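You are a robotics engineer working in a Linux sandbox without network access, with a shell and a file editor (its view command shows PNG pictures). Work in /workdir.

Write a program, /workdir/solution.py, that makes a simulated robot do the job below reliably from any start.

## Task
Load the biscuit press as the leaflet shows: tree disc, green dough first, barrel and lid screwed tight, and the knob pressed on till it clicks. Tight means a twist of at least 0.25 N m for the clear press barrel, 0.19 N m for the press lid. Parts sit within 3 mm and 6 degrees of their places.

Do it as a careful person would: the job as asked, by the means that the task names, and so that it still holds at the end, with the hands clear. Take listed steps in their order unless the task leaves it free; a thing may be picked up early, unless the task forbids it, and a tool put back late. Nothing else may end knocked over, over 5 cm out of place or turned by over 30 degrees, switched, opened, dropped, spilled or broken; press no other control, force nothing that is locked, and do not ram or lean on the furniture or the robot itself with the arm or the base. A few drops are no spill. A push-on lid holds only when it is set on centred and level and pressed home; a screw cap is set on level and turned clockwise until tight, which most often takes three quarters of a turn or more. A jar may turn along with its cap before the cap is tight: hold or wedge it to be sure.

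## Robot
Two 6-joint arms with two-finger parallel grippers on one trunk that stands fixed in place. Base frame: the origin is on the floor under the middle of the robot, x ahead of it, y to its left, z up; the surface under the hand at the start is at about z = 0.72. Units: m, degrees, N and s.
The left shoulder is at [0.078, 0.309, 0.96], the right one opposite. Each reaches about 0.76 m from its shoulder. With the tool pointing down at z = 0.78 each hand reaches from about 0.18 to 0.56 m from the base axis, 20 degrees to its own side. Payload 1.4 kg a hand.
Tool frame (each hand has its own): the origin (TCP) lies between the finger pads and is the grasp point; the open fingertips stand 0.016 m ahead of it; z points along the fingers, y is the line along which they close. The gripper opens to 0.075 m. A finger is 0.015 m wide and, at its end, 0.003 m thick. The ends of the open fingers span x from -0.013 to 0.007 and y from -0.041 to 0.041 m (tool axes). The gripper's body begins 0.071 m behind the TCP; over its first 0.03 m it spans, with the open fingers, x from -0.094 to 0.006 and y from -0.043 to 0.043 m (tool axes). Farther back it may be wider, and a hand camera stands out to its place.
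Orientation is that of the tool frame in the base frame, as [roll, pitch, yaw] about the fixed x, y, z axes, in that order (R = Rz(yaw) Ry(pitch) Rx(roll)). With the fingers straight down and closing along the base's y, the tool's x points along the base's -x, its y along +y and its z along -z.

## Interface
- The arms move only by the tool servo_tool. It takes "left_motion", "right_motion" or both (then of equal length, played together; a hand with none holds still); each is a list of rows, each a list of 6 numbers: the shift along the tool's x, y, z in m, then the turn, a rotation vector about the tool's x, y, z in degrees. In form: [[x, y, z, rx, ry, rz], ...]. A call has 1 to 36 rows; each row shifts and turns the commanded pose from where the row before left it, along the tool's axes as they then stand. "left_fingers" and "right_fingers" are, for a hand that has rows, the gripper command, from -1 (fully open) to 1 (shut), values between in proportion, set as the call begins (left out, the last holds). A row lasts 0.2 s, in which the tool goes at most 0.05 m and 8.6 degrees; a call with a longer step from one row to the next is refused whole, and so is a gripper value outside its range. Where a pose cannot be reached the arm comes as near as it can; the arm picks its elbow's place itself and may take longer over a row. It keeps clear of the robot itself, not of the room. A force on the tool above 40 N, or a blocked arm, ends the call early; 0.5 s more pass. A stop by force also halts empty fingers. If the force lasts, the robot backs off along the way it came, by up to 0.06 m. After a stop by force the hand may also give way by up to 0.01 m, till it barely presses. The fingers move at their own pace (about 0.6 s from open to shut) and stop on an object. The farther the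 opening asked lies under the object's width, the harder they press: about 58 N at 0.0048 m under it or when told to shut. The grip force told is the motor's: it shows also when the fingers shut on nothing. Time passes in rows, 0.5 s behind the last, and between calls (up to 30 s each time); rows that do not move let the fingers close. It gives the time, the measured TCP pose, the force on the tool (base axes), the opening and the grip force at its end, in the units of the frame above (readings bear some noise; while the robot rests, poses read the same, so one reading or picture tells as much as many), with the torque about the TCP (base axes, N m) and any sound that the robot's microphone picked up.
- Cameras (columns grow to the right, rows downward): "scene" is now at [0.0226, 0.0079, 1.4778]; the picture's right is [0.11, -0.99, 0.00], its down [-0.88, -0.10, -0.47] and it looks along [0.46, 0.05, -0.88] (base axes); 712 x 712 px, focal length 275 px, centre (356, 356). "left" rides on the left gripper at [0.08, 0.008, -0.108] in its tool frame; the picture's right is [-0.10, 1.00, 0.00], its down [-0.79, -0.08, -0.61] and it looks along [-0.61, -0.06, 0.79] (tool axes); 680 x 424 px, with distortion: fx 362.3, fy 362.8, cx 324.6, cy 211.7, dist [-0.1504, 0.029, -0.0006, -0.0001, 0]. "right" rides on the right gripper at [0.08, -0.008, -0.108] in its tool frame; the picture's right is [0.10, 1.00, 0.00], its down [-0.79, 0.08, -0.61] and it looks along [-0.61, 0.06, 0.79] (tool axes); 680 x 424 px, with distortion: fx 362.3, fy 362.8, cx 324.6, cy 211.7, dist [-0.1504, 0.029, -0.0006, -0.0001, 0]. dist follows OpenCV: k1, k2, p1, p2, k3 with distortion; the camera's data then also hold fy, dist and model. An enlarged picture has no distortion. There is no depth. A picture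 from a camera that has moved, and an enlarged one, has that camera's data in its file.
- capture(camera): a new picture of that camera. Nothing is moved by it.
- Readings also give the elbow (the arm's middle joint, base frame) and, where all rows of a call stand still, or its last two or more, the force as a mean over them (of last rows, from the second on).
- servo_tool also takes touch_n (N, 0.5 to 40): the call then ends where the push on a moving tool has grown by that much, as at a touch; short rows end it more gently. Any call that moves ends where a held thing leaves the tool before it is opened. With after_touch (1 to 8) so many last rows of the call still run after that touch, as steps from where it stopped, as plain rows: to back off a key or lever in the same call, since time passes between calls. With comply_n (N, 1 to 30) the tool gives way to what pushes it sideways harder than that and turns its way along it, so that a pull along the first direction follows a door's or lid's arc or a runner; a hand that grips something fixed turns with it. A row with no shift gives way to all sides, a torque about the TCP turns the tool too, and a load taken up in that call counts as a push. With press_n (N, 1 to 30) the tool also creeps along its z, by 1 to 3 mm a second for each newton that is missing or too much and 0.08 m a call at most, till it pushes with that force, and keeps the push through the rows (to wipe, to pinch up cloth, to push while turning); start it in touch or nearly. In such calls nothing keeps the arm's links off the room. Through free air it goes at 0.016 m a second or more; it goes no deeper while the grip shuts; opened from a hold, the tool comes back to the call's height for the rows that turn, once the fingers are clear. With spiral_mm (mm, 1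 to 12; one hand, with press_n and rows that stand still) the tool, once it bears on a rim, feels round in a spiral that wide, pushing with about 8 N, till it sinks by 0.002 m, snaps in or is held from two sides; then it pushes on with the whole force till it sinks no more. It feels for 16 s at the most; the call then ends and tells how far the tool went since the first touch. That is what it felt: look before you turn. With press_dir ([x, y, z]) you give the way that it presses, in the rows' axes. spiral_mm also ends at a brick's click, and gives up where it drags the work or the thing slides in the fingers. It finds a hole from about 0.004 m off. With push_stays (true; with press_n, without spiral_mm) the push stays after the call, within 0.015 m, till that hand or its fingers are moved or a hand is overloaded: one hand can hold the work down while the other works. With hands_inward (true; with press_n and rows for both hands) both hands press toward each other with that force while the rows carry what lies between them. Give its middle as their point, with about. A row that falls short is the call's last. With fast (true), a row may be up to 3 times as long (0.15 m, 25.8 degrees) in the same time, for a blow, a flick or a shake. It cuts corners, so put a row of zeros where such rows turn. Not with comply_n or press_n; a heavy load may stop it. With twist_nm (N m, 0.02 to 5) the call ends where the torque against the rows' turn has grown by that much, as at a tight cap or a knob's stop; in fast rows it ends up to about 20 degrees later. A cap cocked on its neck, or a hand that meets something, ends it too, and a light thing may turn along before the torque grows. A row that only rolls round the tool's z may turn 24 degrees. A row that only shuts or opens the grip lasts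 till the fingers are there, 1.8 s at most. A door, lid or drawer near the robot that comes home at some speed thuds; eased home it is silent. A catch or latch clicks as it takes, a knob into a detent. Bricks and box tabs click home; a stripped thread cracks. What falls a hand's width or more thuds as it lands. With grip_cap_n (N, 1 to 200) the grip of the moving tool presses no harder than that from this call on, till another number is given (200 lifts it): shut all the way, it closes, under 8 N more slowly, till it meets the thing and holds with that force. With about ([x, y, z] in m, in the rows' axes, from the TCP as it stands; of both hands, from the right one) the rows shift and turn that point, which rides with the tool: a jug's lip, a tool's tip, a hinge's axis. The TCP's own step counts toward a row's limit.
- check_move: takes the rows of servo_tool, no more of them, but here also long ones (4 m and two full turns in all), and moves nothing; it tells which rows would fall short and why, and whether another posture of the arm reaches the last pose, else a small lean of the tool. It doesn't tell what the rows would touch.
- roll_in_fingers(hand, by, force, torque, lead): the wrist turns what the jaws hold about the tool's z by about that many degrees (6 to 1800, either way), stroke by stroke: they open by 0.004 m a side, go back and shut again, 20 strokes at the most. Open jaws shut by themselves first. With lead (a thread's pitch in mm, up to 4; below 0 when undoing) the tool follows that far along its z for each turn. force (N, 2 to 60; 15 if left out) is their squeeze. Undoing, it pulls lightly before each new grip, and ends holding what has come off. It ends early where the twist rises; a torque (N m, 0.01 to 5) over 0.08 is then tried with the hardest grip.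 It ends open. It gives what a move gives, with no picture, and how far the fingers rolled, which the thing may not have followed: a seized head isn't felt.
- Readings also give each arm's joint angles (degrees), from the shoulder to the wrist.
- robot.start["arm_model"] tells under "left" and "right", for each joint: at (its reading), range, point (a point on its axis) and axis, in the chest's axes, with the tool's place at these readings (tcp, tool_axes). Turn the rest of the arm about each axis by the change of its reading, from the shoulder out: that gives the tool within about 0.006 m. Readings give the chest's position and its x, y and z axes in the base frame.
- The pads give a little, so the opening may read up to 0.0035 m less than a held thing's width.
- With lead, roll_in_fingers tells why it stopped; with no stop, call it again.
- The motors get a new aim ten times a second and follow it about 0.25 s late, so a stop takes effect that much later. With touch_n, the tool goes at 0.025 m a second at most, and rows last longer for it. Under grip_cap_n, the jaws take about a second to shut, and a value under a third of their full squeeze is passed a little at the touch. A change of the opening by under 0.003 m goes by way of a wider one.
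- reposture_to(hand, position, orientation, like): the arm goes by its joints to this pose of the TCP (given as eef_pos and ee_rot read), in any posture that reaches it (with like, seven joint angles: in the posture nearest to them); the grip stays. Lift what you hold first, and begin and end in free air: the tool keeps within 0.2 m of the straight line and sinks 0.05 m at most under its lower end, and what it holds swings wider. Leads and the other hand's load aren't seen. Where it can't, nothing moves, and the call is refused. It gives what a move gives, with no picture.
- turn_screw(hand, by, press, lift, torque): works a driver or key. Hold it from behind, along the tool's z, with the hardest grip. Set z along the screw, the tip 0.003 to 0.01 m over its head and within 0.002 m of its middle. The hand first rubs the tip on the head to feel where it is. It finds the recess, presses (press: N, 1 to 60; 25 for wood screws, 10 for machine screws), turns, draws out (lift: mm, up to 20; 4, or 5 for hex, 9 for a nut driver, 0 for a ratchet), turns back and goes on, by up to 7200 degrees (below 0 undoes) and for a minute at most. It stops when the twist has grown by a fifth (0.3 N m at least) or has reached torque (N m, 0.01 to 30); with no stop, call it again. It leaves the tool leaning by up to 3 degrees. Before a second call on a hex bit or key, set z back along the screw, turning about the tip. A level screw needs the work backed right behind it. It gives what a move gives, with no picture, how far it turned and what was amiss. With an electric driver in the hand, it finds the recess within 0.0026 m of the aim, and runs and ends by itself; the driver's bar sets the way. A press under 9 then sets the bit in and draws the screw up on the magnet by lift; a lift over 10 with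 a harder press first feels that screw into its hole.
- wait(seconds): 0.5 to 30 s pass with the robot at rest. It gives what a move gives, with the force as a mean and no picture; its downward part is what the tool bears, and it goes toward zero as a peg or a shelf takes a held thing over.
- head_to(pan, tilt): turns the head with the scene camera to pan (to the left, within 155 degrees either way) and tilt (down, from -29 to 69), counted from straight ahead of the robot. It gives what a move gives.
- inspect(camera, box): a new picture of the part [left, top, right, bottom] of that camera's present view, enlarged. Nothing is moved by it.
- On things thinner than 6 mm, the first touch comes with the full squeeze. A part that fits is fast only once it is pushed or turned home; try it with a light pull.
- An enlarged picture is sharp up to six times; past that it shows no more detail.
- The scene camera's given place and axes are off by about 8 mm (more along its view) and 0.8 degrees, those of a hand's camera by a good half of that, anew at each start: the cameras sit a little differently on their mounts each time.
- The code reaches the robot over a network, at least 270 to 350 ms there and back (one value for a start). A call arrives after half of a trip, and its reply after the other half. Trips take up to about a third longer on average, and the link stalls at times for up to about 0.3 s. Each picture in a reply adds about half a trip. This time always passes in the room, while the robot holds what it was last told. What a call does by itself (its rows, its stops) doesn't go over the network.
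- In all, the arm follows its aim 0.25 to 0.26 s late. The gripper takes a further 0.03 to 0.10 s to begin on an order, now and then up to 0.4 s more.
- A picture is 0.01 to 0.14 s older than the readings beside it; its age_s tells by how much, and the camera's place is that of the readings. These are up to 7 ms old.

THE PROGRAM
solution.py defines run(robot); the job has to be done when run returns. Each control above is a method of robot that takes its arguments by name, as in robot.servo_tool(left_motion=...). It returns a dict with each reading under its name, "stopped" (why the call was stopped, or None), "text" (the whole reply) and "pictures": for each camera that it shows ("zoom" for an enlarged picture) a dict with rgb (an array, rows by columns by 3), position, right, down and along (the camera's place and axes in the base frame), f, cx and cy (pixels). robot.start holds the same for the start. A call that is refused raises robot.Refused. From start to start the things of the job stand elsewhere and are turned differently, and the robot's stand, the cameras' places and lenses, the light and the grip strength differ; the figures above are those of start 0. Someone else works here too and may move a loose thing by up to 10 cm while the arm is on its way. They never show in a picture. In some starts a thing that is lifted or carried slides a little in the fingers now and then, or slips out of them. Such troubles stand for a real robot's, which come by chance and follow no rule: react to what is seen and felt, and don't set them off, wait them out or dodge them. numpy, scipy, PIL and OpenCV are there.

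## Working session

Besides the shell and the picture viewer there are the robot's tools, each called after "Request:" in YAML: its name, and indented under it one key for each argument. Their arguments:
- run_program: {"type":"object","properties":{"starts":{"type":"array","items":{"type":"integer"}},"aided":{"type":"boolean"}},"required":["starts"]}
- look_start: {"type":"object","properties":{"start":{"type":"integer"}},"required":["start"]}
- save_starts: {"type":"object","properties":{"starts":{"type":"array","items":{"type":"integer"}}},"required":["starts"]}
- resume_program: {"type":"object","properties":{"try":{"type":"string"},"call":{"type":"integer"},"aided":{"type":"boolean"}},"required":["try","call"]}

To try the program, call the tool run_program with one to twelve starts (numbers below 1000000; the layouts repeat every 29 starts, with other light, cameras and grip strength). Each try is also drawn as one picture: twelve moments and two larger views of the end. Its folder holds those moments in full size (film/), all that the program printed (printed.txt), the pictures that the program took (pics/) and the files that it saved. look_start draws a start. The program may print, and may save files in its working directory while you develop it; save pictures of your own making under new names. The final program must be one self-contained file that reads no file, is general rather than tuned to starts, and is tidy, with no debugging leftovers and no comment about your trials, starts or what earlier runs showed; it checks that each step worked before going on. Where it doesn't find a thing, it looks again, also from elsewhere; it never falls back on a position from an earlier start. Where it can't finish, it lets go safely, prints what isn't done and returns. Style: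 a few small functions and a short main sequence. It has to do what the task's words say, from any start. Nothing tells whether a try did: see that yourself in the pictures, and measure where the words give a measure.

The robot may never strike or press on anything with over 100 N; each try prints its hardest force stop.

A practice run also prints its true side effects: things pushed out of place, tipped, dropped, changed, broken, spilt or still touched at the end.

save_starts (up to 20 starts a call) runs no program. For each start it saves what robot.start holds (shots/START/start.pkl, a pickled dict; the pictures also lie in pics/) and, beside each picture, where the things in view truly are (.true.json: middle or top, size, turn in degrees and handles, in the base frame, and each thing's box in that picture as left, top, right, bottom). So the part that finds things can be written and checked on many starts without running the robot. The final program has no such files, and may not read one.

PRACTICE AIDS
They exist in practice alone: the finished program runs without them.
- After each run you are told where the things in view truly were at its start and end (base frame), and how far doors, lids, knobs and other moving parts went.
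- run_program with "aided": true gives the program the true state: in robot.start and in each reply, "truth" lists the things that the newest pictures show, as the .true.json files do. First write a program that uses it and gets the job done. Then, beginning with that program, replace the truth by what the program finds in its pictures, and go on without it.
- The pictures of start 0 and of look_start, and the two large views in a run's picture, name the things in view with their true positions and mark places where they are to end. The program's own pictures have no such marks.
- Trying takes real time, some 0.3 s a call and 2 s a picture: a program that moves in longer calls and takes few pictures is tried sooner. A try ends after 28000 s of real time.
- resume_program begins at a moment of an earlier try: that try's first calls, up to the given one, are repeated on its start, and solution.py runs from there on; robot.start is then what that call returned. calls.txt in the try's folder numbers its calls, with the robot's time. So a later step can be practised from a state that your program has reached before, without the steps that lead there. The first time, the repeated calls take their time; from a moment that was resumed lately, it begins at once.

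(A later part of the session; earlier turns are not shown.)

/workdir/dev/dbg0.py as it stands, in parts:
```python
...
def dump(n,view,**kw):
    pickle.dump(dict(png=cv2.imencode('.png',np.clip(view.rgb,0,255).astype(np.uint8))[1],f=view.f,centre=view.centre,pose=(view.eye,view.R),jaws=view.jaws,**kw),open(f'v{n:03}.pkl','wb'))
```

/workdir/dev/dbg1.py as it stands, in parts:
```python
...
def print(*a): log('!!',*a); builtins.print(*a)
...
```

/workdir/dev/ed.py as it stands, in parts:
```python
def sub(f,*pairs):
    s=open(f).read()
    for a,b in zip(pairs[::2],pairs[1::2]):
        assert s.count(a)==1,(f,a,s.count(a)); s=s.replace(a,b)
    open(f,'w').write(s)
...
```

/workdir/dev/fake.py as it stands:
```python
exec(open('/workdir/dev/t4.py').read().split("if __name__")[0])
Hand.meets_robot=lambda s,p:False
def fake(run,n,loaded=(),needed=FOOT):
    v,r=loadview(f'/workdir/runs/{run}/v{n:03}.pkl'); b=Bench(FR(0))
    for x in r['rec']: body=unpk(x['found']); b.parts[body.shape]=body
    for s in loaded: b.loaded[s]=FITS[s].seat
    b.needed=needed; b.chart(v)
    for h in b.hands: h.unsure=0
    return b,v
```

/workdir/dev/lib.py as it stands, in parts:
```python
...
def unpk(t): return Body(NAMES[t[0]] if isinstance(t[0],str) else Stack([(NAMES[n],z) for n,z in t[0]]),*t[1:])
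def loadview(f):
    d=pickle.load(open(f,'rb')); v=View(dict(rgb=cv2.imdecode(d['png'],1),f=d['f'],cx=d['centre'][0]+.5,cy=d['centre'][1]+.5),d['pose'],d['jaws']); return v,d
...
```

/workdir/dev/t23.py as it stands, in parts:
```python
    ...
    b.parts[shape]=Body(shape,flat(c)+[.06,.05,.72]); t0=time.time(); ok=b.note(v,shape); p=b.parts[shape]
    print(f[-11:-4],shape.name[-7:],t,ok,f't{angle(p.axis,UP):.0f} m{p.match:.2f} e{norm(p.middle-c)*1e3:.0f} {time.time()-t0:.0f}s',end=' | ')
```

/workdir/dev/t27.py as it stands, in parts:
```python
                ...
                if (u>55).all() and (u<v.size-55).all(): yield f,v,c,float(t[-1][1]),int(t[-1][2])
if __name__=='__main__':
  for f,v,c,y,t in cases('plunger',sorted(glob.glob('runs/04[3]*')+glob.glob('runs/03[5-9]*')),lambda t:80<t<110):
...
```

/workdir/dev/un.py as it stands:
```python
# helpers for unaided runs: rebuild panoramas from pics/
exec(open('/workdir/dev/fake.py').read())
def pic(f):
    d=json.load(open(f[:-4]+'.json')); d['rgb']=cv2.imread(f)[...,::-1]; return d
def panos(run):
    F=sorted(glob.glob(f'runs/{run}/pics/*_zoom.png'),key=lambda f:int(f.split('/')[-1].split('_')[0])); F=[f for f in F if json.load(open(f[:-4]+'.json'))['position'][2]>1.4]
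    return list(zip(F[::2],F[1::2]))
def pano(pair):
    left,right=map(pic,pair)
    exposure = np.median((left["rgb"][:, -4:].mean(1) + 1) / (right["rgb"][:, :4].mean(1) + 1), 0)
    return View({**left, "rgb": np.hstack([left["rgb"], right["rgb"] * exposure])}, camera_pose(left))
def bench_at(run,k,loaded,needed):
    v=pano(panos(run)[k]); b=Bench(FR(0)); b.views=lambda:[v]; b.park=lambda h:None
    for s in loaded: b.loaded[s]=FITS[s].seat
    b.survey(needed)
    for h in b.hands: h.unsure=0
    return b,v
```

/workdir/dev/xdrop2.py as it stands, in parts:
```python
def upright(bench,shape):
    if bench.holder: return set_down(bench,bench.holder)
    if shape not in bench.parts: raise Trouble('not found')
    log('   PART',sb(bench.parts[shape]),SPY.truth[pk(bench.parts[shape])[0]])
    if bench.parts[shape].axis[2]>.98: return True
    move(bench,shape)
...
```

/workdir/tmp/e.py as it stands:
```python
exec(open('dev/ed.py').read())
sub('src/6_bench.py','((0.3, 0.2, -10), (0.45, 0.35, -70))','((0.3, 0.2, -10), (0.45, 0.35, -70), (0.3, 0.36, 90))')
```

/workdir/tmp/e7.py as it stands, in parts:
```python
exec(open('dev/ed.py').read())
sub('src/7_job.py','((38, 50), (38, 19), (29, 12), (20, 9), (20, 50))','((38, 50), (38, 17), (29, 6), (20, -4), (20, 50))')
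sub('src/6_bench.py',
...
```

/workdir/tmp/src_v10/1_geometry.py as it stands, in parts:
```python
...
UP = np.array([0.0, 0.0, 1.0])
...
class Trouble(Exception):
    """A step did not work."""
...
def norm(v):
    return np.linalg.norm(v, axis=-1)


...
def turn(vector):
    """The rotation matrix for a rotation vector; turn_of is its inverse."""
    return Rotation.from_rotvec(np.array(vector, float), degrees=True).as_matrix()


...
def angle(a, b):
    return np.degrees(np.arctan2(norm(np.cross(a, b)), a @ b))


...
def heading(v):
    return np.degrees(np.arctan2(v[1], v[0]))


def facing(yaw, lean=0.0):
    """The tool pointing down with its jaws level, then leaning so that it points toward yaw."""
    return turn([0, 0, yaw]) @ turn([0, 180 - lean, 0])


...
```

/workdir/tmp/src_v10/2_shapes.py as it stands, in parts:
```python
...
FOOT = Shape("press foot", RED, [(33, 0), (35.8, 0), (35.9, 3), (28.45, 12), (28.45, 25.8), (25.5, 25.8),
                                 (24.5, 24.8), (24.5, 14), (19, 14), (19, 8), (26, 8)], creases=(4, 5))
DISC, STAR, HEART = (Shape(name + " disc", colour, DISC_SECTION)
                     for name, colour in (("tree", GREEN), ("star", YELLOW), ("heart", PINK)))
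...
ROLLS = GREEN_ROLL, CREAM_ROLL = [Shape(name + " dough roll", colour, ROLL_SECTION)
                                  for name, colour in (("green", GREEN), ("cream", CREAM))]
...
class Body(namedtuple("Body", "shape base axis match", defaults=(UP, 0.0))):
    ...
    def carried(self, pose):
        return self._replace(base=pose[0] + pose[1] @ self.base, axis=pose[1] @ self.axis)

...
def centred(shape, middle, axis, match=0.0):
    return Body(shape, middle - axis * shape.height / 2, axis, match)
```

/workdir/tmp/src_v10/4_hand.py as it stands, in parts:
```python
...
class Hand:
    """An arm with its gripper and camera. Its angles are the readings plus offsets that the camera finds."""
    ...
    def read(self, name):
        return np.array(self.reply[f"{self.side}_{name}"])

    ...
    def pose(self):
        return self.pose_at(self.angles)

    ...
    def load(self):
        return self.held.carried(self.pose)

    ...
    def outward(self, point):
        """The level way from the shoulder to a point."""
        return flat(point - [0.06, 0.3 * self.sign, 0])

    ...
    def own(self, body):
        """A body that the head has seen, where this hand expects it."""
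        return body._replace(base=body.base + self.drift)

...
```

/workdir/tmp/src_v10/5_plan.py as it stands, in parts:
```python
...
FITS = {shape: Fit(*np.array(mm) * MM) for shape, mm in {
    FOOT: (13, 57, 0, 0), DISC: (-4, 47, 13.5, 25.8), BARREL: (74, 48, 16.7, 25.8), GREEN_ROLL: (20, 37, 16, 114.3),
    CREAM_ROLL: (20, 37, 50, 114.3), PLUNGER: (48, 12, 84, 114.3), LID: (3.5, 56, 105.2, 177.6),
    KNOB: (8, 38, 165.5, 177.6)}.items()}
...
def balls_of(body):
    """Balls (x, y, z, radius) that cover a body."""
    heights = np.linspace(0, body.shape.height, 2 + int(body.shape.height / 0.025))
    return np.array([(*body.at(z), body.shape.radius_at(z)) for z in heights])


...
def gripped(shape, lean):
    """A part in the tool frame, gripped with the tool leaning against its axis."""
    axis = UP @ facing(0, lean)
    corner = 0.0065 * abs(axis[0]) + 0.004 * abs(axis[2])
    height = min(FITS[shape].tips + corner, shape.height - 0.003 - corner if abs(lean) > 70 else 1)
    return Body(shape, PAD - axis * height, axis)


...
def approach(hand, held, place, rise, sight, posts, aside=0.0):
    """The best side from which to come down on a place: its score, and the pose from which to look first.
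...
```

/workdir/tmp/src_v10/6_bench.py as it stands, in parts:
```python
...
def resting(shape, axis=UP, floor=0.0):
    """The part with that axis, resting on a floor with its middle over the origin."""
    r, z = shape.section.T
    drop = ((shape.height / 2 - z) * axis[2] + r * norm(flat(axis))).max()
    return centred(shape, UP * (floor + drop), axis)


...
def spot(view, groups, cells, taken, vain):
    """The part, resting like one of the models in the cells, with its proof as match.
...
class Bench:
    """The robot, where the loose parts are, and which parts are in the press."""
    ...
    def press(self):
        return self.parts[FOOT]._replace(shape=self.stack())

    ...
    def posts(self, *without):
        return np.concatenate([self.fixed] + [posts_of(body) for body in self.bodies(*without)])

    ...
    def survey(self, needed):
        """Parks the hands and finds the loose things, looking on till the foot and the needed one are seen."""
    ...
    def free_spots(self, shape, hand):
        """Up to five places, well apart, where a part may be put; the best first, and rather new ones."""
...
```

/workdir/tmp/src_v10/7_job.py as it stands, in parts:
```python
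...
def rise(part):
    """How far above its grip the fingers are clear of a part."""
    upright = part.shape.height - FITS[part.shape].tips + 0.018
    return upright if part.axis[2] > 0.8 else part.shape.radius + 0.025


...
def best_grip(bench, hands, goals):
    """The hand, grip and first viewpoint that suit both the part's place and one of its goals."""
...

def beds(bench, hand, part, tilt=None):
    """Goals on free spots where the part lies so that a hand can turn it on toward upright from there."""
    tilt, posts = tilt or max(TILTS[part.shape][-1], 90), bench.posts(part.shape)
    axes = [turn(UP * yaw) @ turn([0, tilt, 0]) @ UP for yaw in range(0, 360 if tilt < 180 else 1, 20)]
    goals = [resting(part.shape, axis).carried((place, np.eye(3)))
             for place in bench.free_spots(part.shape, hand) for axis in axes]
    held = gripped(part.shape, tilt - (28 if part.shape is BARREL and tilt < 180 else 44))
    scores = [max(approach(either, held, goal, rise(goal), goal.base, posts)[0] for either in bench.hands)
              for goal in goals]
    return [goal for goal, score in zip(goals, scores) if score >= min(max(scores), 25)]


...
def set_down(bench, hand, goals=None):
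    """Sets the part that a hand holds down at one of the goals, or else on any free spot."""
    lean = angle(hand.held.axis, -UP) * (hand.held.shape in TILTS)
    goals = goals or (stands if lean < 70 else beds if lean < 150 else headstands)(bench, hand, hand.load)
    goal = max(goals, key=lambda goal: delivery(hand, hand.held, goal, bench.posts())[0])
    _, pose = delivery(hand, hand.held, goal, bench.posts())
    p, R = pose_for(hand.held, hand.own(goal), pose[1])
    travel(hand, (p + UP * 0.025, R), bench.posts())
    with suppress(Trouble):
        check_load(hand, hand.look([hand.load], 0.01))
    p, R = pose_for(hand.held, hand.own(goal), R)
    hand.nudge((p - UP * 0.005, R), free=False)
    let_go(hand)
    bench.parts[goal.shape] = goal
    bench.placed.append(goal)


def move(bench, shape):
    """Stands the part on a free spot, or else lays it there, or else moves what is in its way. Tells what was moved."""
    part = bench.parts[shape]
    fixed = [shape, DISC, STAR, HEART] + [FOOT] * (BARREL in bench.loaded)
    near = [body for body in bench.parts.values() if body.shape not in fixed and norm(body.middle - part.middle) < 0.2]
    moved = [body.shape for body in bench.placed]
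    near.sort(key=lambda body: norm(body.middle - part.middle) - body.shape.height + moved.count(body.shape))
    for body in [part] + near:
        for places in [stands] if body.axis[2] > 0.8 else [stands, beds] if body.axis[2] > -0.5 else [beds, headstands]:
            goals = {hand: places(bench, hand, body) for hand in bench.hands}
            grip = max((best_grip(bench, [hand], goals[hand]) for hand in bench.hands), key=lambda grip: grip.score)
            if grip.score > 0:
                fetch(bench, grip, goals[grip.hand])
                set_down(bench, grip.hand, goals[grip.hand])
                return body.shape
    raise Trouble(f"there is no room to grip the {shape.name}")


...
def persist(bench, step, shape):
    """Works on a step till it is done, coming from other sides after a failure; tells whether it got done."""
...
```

View /workdir/tmp/m.png

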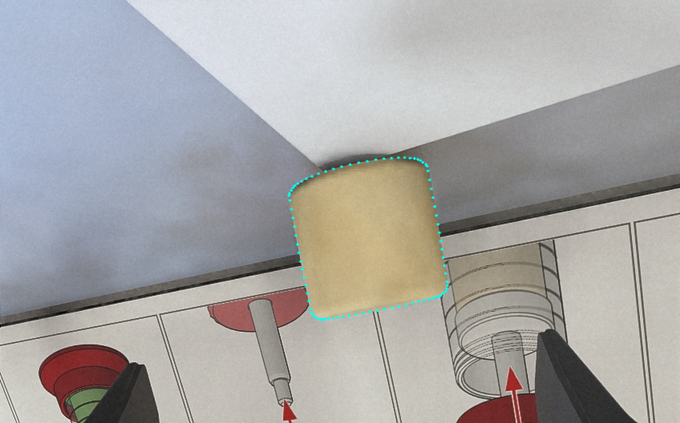

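```bash
cd /workdir && cat > dev/mklay.py <<'E'
# first-survey states of all 29 layouts
exec(open('/workdir/dev/un.py').read())
D={}
for k,f,T in pickle.load(open('tmp/firsts.pkl','rb')):
    if k not in (1,132): D[k%29]=f
out={}
for k in range(29)[int(sys.argv[1])::2]:
    v=loadview(D[k])[0] if k<19 else pano(panos(f'062_start{k}')[0])
    b=Bench(FR(0)); b.views=lambda:[v]; b.park=lambda h:None; b.survey(FOOT)
    out[k]=dict(parts=[([n for n,x in NAMES.items() if x is s][0],x.base,x.axis,x.match) for s,x in b.parts.items()],fixed=b.fixed,room=b.room)
    print(k,' '.join(f'{p[0]}{p[3]:.2f}'+(f't{angle(p[2],UP):.0f}' if p[2][2]<.99 else '') for p in out[k]['parts']),len(b.fixed),flush=True)
pickle.dump(out,open(f'tmp/lay{sys.argv[1]}.pkl','wb'))
E
(OMP_NUM_THREADS=1 python3 dev/mklay.py 0 > tmp/l0.txt 2>&1 & OMP_NUM_THREADS=1 python3 dev/mklay.py 1 > tmp/l1.txt 2>&1; wait); cat tmp/l0.txt tmp/l1.txt | sort -n | tail -12
```

```text
17 foot1.49 tree1.42 barrel1.59 green1.42 cream1.58 plunger1.35 lid1.44 knob1.44 star1.48 heart1.50 44
18 foot1.52 tree1.43 barrel1.63 green1.44 cream1.47 plunger1.64 lid1.45 knob1.41 star1.49 heart1.50 45
19 foot1.38 tree1.38 barrel1.48 green1.47 cream1.58 plunger1.54 lid1.44 knob1.44 star1.49 heart1.49 45
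20 foot1.32 tree1.44 barrel1.26 green1.42 cream1.37 plunger1.65 lid1.44 knob1.42 star1.50 heart1.49 43
21 foot1.42 tree1.43 barrel1.43 green1.49 cream1.54 plunger1.56 lid1.46 knob1.33 star1.48 heart1.50 37
22 foot1.35 tree1.39 barrel1.53 green1.40 cream1.50 plunger1.52 lid1.43 knob1.16 star1.48 heart1.49 32
23 foot1.31 tree1.37 barrel1.59 green1.45 cream1.57 plunger1.62 lid1.44 knob1.37 star1.50 heart1.49 44
24 foot1.42 tree1.43 barrel1.36 green1.20 cream1.57 plunger1.54 lid1.44 knob1.41 star1.47 heart1.45 43
25 foot1.50 tree1.44 barrel1.35 green1.44 cream1.56 plunger1.67 lid1.45 knob1.39 star1.48 heart1.50 33
26 foot1.52 tree1.44 barrel1.49 green1.50 cream1.38 plunger1.45 lid1.44 knob1.42 star1.49 heart1.50 44
27 foot1.45 tree1.44 barrel1.70 green1.42 cream1.21t89 plunger1.57 lid1.46 knob1.40 star1.48 heart1.50 46
28 foot1.58 tree1.39 barrel1.63 green1.47 cream1.47 plunger1.56 lid1.45 knob1.41 star1.48 heart1.49 45
```

```bash
cd /workdir && cat > dev/t93.py <<'E'
# offline whole-sequence planning. args: k0 kstep reps [pmove ptilt seed]
exec(open('/workdir/dev/un.py').read())
L={**pickle.load(open('tmp/lay0.pkl','rb')),**pickle.load(open('tmp/lay1.pkl','rb'))}
PM,PT,SEED=(float(sys.argv[4]),float(sys.argv[5]),int(sys.argv[6])) if len(sys.argv)>4 else (0,0,0)
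nm=lambda s:[n for n,x in NAMES.items() if x is s][0][:3]
def come_to_part(bench,grip):
    global o; s=grip.held.shape; h=grip.hand; h.bound=[grip.pose[1]]; known=bench.parts[s]
    h.drift=DR[h.side]+rng.normal(0,.003,3); h.unsure=0
    if s in MOVE:
        MOVE.remove(s); posts=bench.posts(s)
        for _ in range(200):
            d=turn(UP*rng.uniform(0,360))[:,0]*rng.uniform(.03,.1); body=known._replace(base=known.base+d); B=balls_of(body)
            if (norm(B[:,None,:2]-posts[:,:2])-posts[:,3]-B[:,3:]).min()>0.005 and .23<body.base[0]<.68 and not ((bench.fixed[3:,0]<body.base[0])&(abs(bench.fixed[3:,1]-body.base[1])<.05)).any(): bench.parts[s]=body; break
        o+=f' ~{nm(s)}'; raise Trouble('')
    if s in TILT: bench.parts[s]=known=centred(s,known.middle+UP*.003,TILT.pop(s)); o+=f' /{nm(s)}{heading(known.axis):.0f}'
    return h.own(known)
def fetch(bench,grip,goals):
    global o; s=grip.held.shape; come_to_part(bench,grip); grip=best_grip(bench,[grip.hand],goals)
    if grip.score<0: o+=f' ?{nm(s)}'; raise Trouble('')
    o+=f" {nm(s)}{grip.hand.side[0].upper()}{angle(grip.held.axis,-UP):.0f}"
    grip.hand.held=grip.held; del bench.parts[s]
travel=check_load=Hand.nudge=Hand.look=Bench.park=lambda *a,**k:None
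def let_go(h):
    global o; h.held=None; o+='_'
def put_in(b,h):
    s=h.held.shape; b.loaded[s]=FITS[s].seat; h.held=None; return True
def survey(b,n): b.needed=n
def dare(bench, action, *a):
    global o
    try: return action(bench,*a)
    except Trouble as t:
        if 'room' in str(t):
            o+=' #'
            if o.endswith('# # #'): raise
Bench.survey=survey; FR.Refused=KeyboardInterrupt
tot=[]
ks=[int(x) for x in sys.argv[1].split(',') if x] if ',' in sys.argv[1] else sorted(L)[int(sys.argv[1])::int(sys.argv[2])]
for k in ks:
    for rep in ([int(x) for x in sys.argv[3].split(',') if x] if ',' in sys.argv[3] else range(int(sys.argv[3]))):
        rng=np.random.default_rng([k,rep,SEED]); b=Bench(FR(0)); b.parts={NAMES[p[0]]:unpk(p) for p in L[k]['parts']}; b.fixed,b.room=L[k]['fixed'],L[k]['room']
        common=rng.normal(0,1,3)*[.012,.012,.003]; DR={h:common+rng.normal(0,.006,3) for h in ('left','right')}
        MOVE=[s for s in FITS if s is not DISC and rng.random()<PM]
        TILT={s:turn(UP*rng.uniform(0,360))@turn([0,rng.uniform(14,26),0])@UP for s in ROLLS if rng.random()<PT and b.parts[s].axis[2]>.8}
        if k==26 and not PT: TILT[CREAM_ROLL]=turn([-2.4,19.2,0])@UP
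        o=''; t0=time.time(); ok=True
        for st in [(set_out,FOOT)]+[(load,s) for s in list(FITS)[1:]]:
            try: ok=persist(b,*st)
            except Trouble: ok=False
            if not ok:
                o+=f' FAIL {nm(st[1])} {mm(b.parts[st[1]].base[:2])} press {mm(b.press.base[:2])}'
                pickle.dump(dict(parts=[([n for n,x in NAMES.items() if x is s][0],x.base,x.axis,x.match) for s,x in b.parts.items()],fixed=b.fixed,room=b.room,need=[n for n,x in NAMES.items() if x is st[1]][0],dr=[(h.drift,h.unsure) for h in b.hands]),open(f'tmp/dead_{k}_{rep}_{SEED}.pkl','wb')); break
        tot.append(ok); print(k,rep,o,f'{time.time()-t0:.0f}s',flush=True)
print(sum(tot),len(tot))
E
(OMP_NUM_THREADS=1 python3 dev/t93.py 0 2 1 > tmp/l0.txt 2>&1 & OMP_NUM_THREADS=1 python3 dev/t93.py 1 2 1 > tmp/l1.txt 2>&1; wait); cat tmp/l0.txt tmp/l1.txt | sort -n | cut -c1-220
```

```text
0 0  fooR15_ treL15 barL40_ barL15 greL35 creL15 pluR15 lidR35 knoL50_ knoL15 5s
1 0  fooL15_ treL15 barR25_ barR15 greL40 creL45 pluL15 lidL15 knoR15 5s
2 0  fooL15_ treL15 barL45_ barL15 greL15 pluR30_ knoR35_ # # # FAIL cre [724.5 -70.2] press [340.   0.] 5s
3 0  fooL15_ treL15 barL30_ barL15 greL15 creL15 pluL30 lidR15 knoR15 7s
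4 0  fooR15_ treL45 barL15 greR25 creL20 pluR25 lidR25 knoR25 4s
5 0  fooL30_ treL25 barR15 greR0 creR15 pluR15 lidR15 knoR15 5s
6 0  fooR15_ treL35 barR10 greL45 creL20 pluR55_ pluR15 lidR15 knoR25 5s
7 0  fooR15_ treR15 barR25_ barR15 greR5 creR25 pluR15 lidR10 knoR15 6s
8 0  fooR20_ treL25 barR15 greR15 creR15 pluR25 lidR25 knoR15 5s
9 0  fooR15_ treL15 barL25_ barL15 greL25 creL40 pluL15 lidL15 knoL15 5s
10 0  fooR15_ treL15 barR0 greL25 creR0 pluR15 lidR0 knoL45 5s
11 0  fooR15_ treL20 barR15 greL30 creL15 pluR30 lidR15 knoL15 5s
12 0  fooR15_ treL15 barR15 greL30 creL25_ creL15 pluL15 lidL20 knoL15 7s
13 0  fooL15_ treL15 barR40_ barR15 greL45 creR25 pluR15 lidR35 knoR15 5s
13 15
14 0  fooL20_ treL15 barR40_ barR15 greL45 creR45 pluR15 lidR15 knoR15 4s
14 14
15 0  fooL10_ treL10 barL15 greL15 creL35_ creR10 pluR30 lidL20 knoL20 5s
16 0  fooL15_ treL15 barL15 greL15 creL0 pluR20 lidL25 knoL15 6s
17 0  treL15 barR15 greL15 creL15 pluR30 lidR15 knoR25 3s
18 0  fooR15_ treL15 barR30_ barR5 greL15 creL20 pluR15 lidR35 knoR20 7s
19 0  fooR15_ treL15 barR40_ barR10 greL15 creR10 pluR15 lidR10 knoL15 7s
20 0  fooL20_ treL15 barL40_ barL15 greL15 creL25 pluR15 lidR20 knoR30 6s
21 0  fooR25_ treL15 barL40_ barL10 greL20 creR35 pluR55_ pluL15 lidR40 knoR35 5s
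22 0  fooL15_ treL15 barR15 greL15 creR30 pluR50_ pluR15 lidR15 knoR25 5s
23 0  fooL15_ treL15 ?bar barR25_ barR15 greL30 creL0 pluR15 lidR15 knoL15 6s
24 0  treL15 barL15 greL15 creL15 pluR60_ pluR15 lidL20 knoR20 3s
25 0  fooR15_ treR20 barL50_ barL15 greL15 creR15 pluR5 lidR40 knoR45 4s
26 0  fooR15_ treL15 barR5 greL20 /cre7 ?cre pluR25_ # # # FAIL cre [586.6 125.1] press [380. -80.] 6s
27 0  fooR15_ treL15 barR15 greL15 creL45 pluR15 lidR30 knoR15 5s
28 0  fooR15_ treL15 barR35_ barR10 greL15 creL15 pluR15 lidR15 knoR15 6s
```

```bash
cd /workdir && (OMP_NUM_THREADS=1 python3 dev/t93.py 0 2 4 0.4 0.4 1 > tmp/l0.txt 2>&1 & OMP_NUM_THREADS=1 python3 dev/t93.py 1 2 4 0.4 0.4 1 > tmp/l1.txt 2>&1; wait); cat tmp/l0.txt tmp/l1.txt | sort -n | grep -E "FAIL|#|^[0-9]+ [0-9]+$" | cut -c1-260; cat tmp/l?.txt | grep -c '?'
```

```text
0 2  ~foo fooR15_ treL15 barL40_ barL15 ~gre /gre-81 greL45 /cre-160 creL15 ~plu pluL15 lidR30 # # # FAIL kno [694.2  69.4] press [340.   0.] 6s
2 1  fooL15_ treL15 ~bar barL35_ barL15 greL15 pluR35_ ~kno knoR45_ # # # FAIL cre [724.5 -70.2] press [340.   0.] 6s
2 3  fooL15_ treL15 barL50_ barL15 greL15 pluR30_ ~kno knoR45_ # # # FAIL cre [724.5 -70.2] press [340.   0.] 6s
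4 0  fooR20_ ?tre creL30_ greR40_ # # # FAIL tre [660.1  74.6] press [380. 100.] 4s
14 3  fooL30_ treL15 barR40_ barR15 ~gre greL40 ~cre /cre53 ?cre ~kno # # # FAIL cre [651.2 -20.6] press [340.   0.] 4s
55 60
56 56
10
```

```bash
cd /workdir && grep -h -E "no room|out of reach|no way" runs/05[5-9]_*/printed.txt runs/06*/printed.txt | sort | uniq -c; grep -l -E "no room" runs/05[3-9]_*/printed.txt; cat > dev/t94.py <<'E'
# how things were moved by the other person
import glob,re,numpy as np
for f in sorted(glob.glob('runs/0[45]*_start*/log.txt')):
    t=open(f).read()
    for m in re.finditer(r'!! the (.*?) is not where it (was|seemed)',t):
        print(f.split('/')[1],m.group(1),end=' | ')
E
python3 dev/t94.py | fold -w 200 | head -20
```

```text
      3 a pose is out of reach
     18 there is no room to grip the cream dough roll
     29 there is no room to grip the plunger knob
      4 there is no room to grip the press barrel
      1 there is no room to grip the press plunger
     13 there is no room to grip the tree disc
runs/055_start128/printed.txt
runs/056_start153/printed.txt
runs/058_start204/printed.txt
049_start132 green dough roll | 057_start154 plunger knob | 058_start147 green dough roll | 059_start215 press lid | 059_start221 green dough roll | 
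```

```bash
cd /workdir && cat > dev/t95.py <<'E'
exec(open('/workdir/dev/un.py').read())
def dead(f):
    d=pickle.load(open(f,'rb')); b=Bench(FR(0)); b.parts={NAMES[p[0]]:unpk(p) for p in d['parts']}; b.fixed,b.room=d['fixed'],d['room']; S=b.needed=NAMES[d['need']]
    for s in list(FITS)[1:list(FITS).index(S)]: b.loaded[s]=FITS[s].seat
    for h,(dr,u) in zip(b.hands,d['dr']): h.drift,h.unsure=dr,u
    return b,S
if __name__=='__main__':
  for f in sorted(glob.glob('tmp/dead_'+(sys.argv[1] if len(sys.argv)>1 else '')+'*')):
    b,S=dead(f); part=b.parts[S]; posts=b.posts(S); F=b.fixed[3:]; i=norm(F[:,:2]-part.base[:2]).argmin()
    print(f,sb(part),'leaflet',F[i,:2],[(mm(h.drift),h.unsure) for h in b.hands])
    for h in b.hands:
        o=''
        for lean in range(-70,71,5):
            held=gripped(S,lean); sc=approach(h,held,part,rise(part),part.base,posts)[0]; s2=approach(h,held,part,rise(part),part.base,posts[:3])[0]
            if s2>-60: o+=f' {lean}:{sc:.0f}/{s2:.0f}'
        print('   ',h.side,o)
E
python3 dev/t95.py
```

```text
tmp/dead_0_2_1.pkl plunger knob [694.2  69.4 720. ] a[0. 0.] m1.37 leaflet [0.77 0.08] [(array([  8.3, -17.3, -19.2]), 0), (array([ 8. , -9.2, -4.2]), 0)]
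    left 
    right 
tmp/dead_14_3_1.pkl cream dough roll [651.2 -20.6 724.5] a[-19.1  14.6] m0.00 leaflet [ 0.8  -0.03] [(array([25.4,  6.9, -9.7]), 0), (array([16.1, -3.7,  3.5]), 0)]
    left  60:19/19 65:20/22 70:18/19
    right  70:27/27
tmp/dead_26_0_0.pkl cream dough roll [586.6 125.1 724. ] a[-2.4 19.2] m0.00 leaflet [0.64 0.08] [(array([ -7.6, -29. ,  -2.7]), 0), (array([-23.5, -41.7,  11.8]), 0)]
    left  40:-44/31 45:-34/36 50:-27/37 55:-25/37 60:31/37 65:33/37 70:34/37
    right  60:-40/33 65:23/36 70:27/36
tmp/dead_2_0_0.pkl cream dough roll [724.5 -70.2 720. ] a[0. 0.] m1.25 leaflet [ 0.85 -0.02] [(array([-9.9,  4.9,  8.9]), 0), (array([-0.2,  1. , -2.9]), 0)]
    left 
    right 
tmp/dead_2_1_1.pkl cream dough roll [724.5 -70.2 720. ] a[0. 0.] m1.25 leaflet [ 0.85 -0.02] [(array([-5.6, 15. , -1.5]), 0), (array([  3.6,  19. , -18.5]), 0)]
    left 
    right 
tmp/dead_2_3_1.pkl cream dough roll [724.5 -70.2 720. ] a[0. 0.] m1.25 leaflet [ 0.85 -0.02] [(array([-8.1, -5.6, -1.6]), 0), (array([ -5.5, -13.7,   8.4]), 0)]
    left 
    right  55:-27/-27
tmp/dead_4_0_1.pkl tree disc [660.1  74.6 740. ] a[0. 0.] m1.46 leaflet [ 0.81 -0.23] [(array([43.3, -8.1, -7. ]), 0), (array([ 25.9,  -0.6, -11. ]), 0)]
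    left  50:24/33 55:-51/-51
    right 
```

```bash
cd /workdir && cat dev/ed.py && python3 - <<'E'
exec(open('dev/ed.py').read())
f='src/7_job.py'
s=open(f).read()
old='''def beds(bench, hand, part, tilt=None):'''
new='''def perches(bench, hand, part):
    """Goals on any free spot. A squat part may be let go leaning away from the hand: it rocks upright."""
    tilts = (0, 20) if part.shape.height < 2 * part.shape.radius else (0,)
    return [resting(part.shape, -facing(heading(hand.outward(place)), -tilt)[:, 2]).carried((place, np.eye(3)))
            for place in bench.free_spots(part.shape, hand) for tilt in tilts]


def beds(bench, hand, part, tilt=None):'''
assert old in s; s=s.replace(old,new)
old='''        for places in [stands] if body.axis[2] > 0.8 else [stands, beds] if body.axis[2] > -0.5 else [beds, headstands]:
'''
new='''        kinds = [stands, perches] + [beds] * (body.axis[2] < 0.8) if body.axis[2] > -0.5 else [beds, headstands]
        for places in kinds:
'''
assert old in s; s=s.replace(old,new)
open(f,'w').write(s)
E
python3 - <<'E'
exec(open('/workdir/dev/lib.py').read())
print(-facing(0,-20)[:,2], facing(0,20)[:,2])
E
python3 dev/t93.py 26, 1 3; python3 dev/t93.py 14, 1 3, .4 .4 1
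```

```text
def sub(f,*pairs):
    s=open(f).read()
    for a,b in zip(pairs[::2],pairs[1::2]):
        assert s.count(a)==1,(f,a,s.count(a)); s=s.replace(a,b)
    open(f,'w').write(s)
def cut(f,a,b,new):
    s=open(f).read(); i=s.index(a); j=s.index(b,i) if b else len(s); open(f,'w').write(s[:i]+new+s[j:])
[ 0.342  -0.      0.9397] [ 0.342   0.     -0.9397]Traceback (most recent call last):
  File "/workdir/dev/t93.py", line 47, in <module>
    try: ok=persist(b,*st)
            ~~~~~~~^^^^^^^
  File "<string>", line 1471, in persist
  File "/workdir/dev/t93.py", line 30, in dare
    try: return action(bench,*a)
                ~~~~~~^^^^^^^^^^
  File "<string>", line 1463, in work
  File "<string>", line 1432, in set_out
  File "<string>", line 1224, in move
TypeError: can't multiply sequence by non-int of type 'numpy.bool'
Traceback (most recent call last):
  File "/workdir/dev/t93.py", line 47, in <module>
    try: ok=persist(b,*st)
            ~~~~~~~^^^^^^^
  File "<string>", line 1471, in persist
  File "/workdir/dev/t93.py", line 30, in dare
    try: return action(bench,*a)
                ~~~~~~^^^^^^^^^^
  File "<string>", line 1463, in work
  File "<string>", line 1432, in set_out
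  File "<string>", line 1224, in move
TypeError: can't multiply sequence by non-int of type 'numpy.bool'
```

```bash
cd /workdir && python3 - <<'E'
exec(open('dev/ed.py').read())
sub('src/7_job.py','''        kinds = [stands, perches] + [beds] * (body.axis[2] < 0.8) if body.axis[2] > -0.5 else [beds, headstands]
        for places in kinds:
''','''        up = body.axis[2]
        for places in [stands, perches] if up > 0.8 else [stands, perches, beds] if up > -0.5 else [beds, headstands]:
''')
E
python3 dev/t93.py 26, 1 6; python3 dev/t93.py 14, 1 3, .4 .4 1; cat dev/sm.py; cat lg2.sh
```

```text
26 0  fooR15_ treL15 barR5 greL20 /cre7 ?cre creL65_ creL25 pluR25 lidR15 knoR15 7s
26 1  fooR15_ treL15 barR15 greL20 /cre7 ?cre creL65_ creL20 pluR30 lidR15 knoR15 7s
26 2  fooR15_ treL15 barR5 greL20 /cre7 ?cre creL65_ creL20 pluR30 lidR15 knoR15 7s
26 3  fooR15_ treL15 barR15 greL15 /cre7 ?cre creL65_ creL15 pluR30 lidR15 knoR15 7s
26 4  fooR15_ treL15 barR5 greL15 /cre7 ?cre creL65_ creL20 pluR30 lidR15 knoR15 6s
26 5  fooR15_ treL15 barR5 greL20 /cre7 ?cre creL65_ creL20 pluR30 lidR15 knoR15 6s
6 6
14 3  fooL30_ treL15 barR40_ barR15 ~gre greL40 ~cre /cre53 ?cre creL65_ creL15 pluR15 lidR15 ~kno knoR20 5s
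1 1
import re,sys,glob
# compact summary of a batch
for d in sorted(glob.glob('/workdir/runs/'+sys.argv[1]+'*'),key=lambda d:int(d.split('start')[1])):
    o=[];n=0;last=''
    def flush():
        global n
        if n: o.append(f'x{n}'); n=0
    for l in open(d+'/log.txt'):
        l=l.strip().replace('press ','').replace(' dough roll','').replace('plunger knob','knob').replace(' disc','')
        m=re.match(r'#(\d+)',l); last=m[1] if m else last
        if l.startswith('OFF'): n+=1
        elif l.startswith('== fetch'): flush(); o.append('| '+l.split()[2][:3])
        elif l.startswith('== put_in'): o.append(grip)
        elif l.startswith('GRIP'): grip=''.join(l.split()[1:3])
        elif l.startswith('== set_down'): flush(); o.append(grip+'down')
        elif l.startswith('== tighten'): flush(); o.append('| T')
        elif l.startswith('SEAT'): flush(); v=re.findall(r'-?[\d.]+',l); o.append(f'z{v[2]}'+(f'({v[0]},{v[1]},t{v[3]},m{v[4]})' if max(abs(float(v[0])),abs(float(v[1])))>1.2 or float(v[3])>2 or float(v[4])<.55 else ''))
        elif l.startswith('FELT'): o.append(l[5:])
        elif l.startswith('!!'): flush(); t=f'\n   !!@{last} '+l.split(':',1)[-1].strip()[:70]; o.append(t) if t.split(' ',4)[-1]!=(o[-1].split(' ',4)[-1] if o else '') else 0
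        elif l.startswith('survey') and '!!' in l: o.append(' '.join(re.findall(r'\w+!!\[.*?\]',l)))
        elif l.startswith('real'): o.append(l)
        elif m and re.search('stopped|short',l): o.append(f'<{last}:'+re.search('(stopped|short).{0,70}',l)[0]+'>')
    print(d.split('/')[-1],' '.join(o)[:int(sys.argv[2]) if len(sys.argv)>2 else 1100])
# lg2.sh RUN from to : log lines between call numbers
awk -v a=$2 -v b=$3 '{ if (match($0,/^#[0-9]+/)) n=substr($0,2,RLENGTH-1)+0; if (n>=a && n<=b) print }' runs/$1/log.txt | sed "s/ T\[[^]]*\]//; s/{'[a-z_]*': \(-\?[0-9.]\{3\}\)[0-9]*}/f\1/; s/^ *//; s/ dough roll//; s/ t[0-9]*\.[0-9] / /" | cut -c1-${4:-170}
```

```bash
cd /workdir && python3 - <<'E'
exec(open('dev/ed.py').read())
sub('src/7_job.py','''    goals = goals or (stands if lean < 70 else beds if lean < 150 else headstands)(bench, hand, hand.load)
''','''    places = stands if lean < 52 else perches if lean < 72 else beds if lean < 150 else headstands
    goals = goals or places(bench, hand, hand.load)
''')
E
sh mk.sh; echo "LIMIT=2600" >> solution.py
```

```text
(no output)
```

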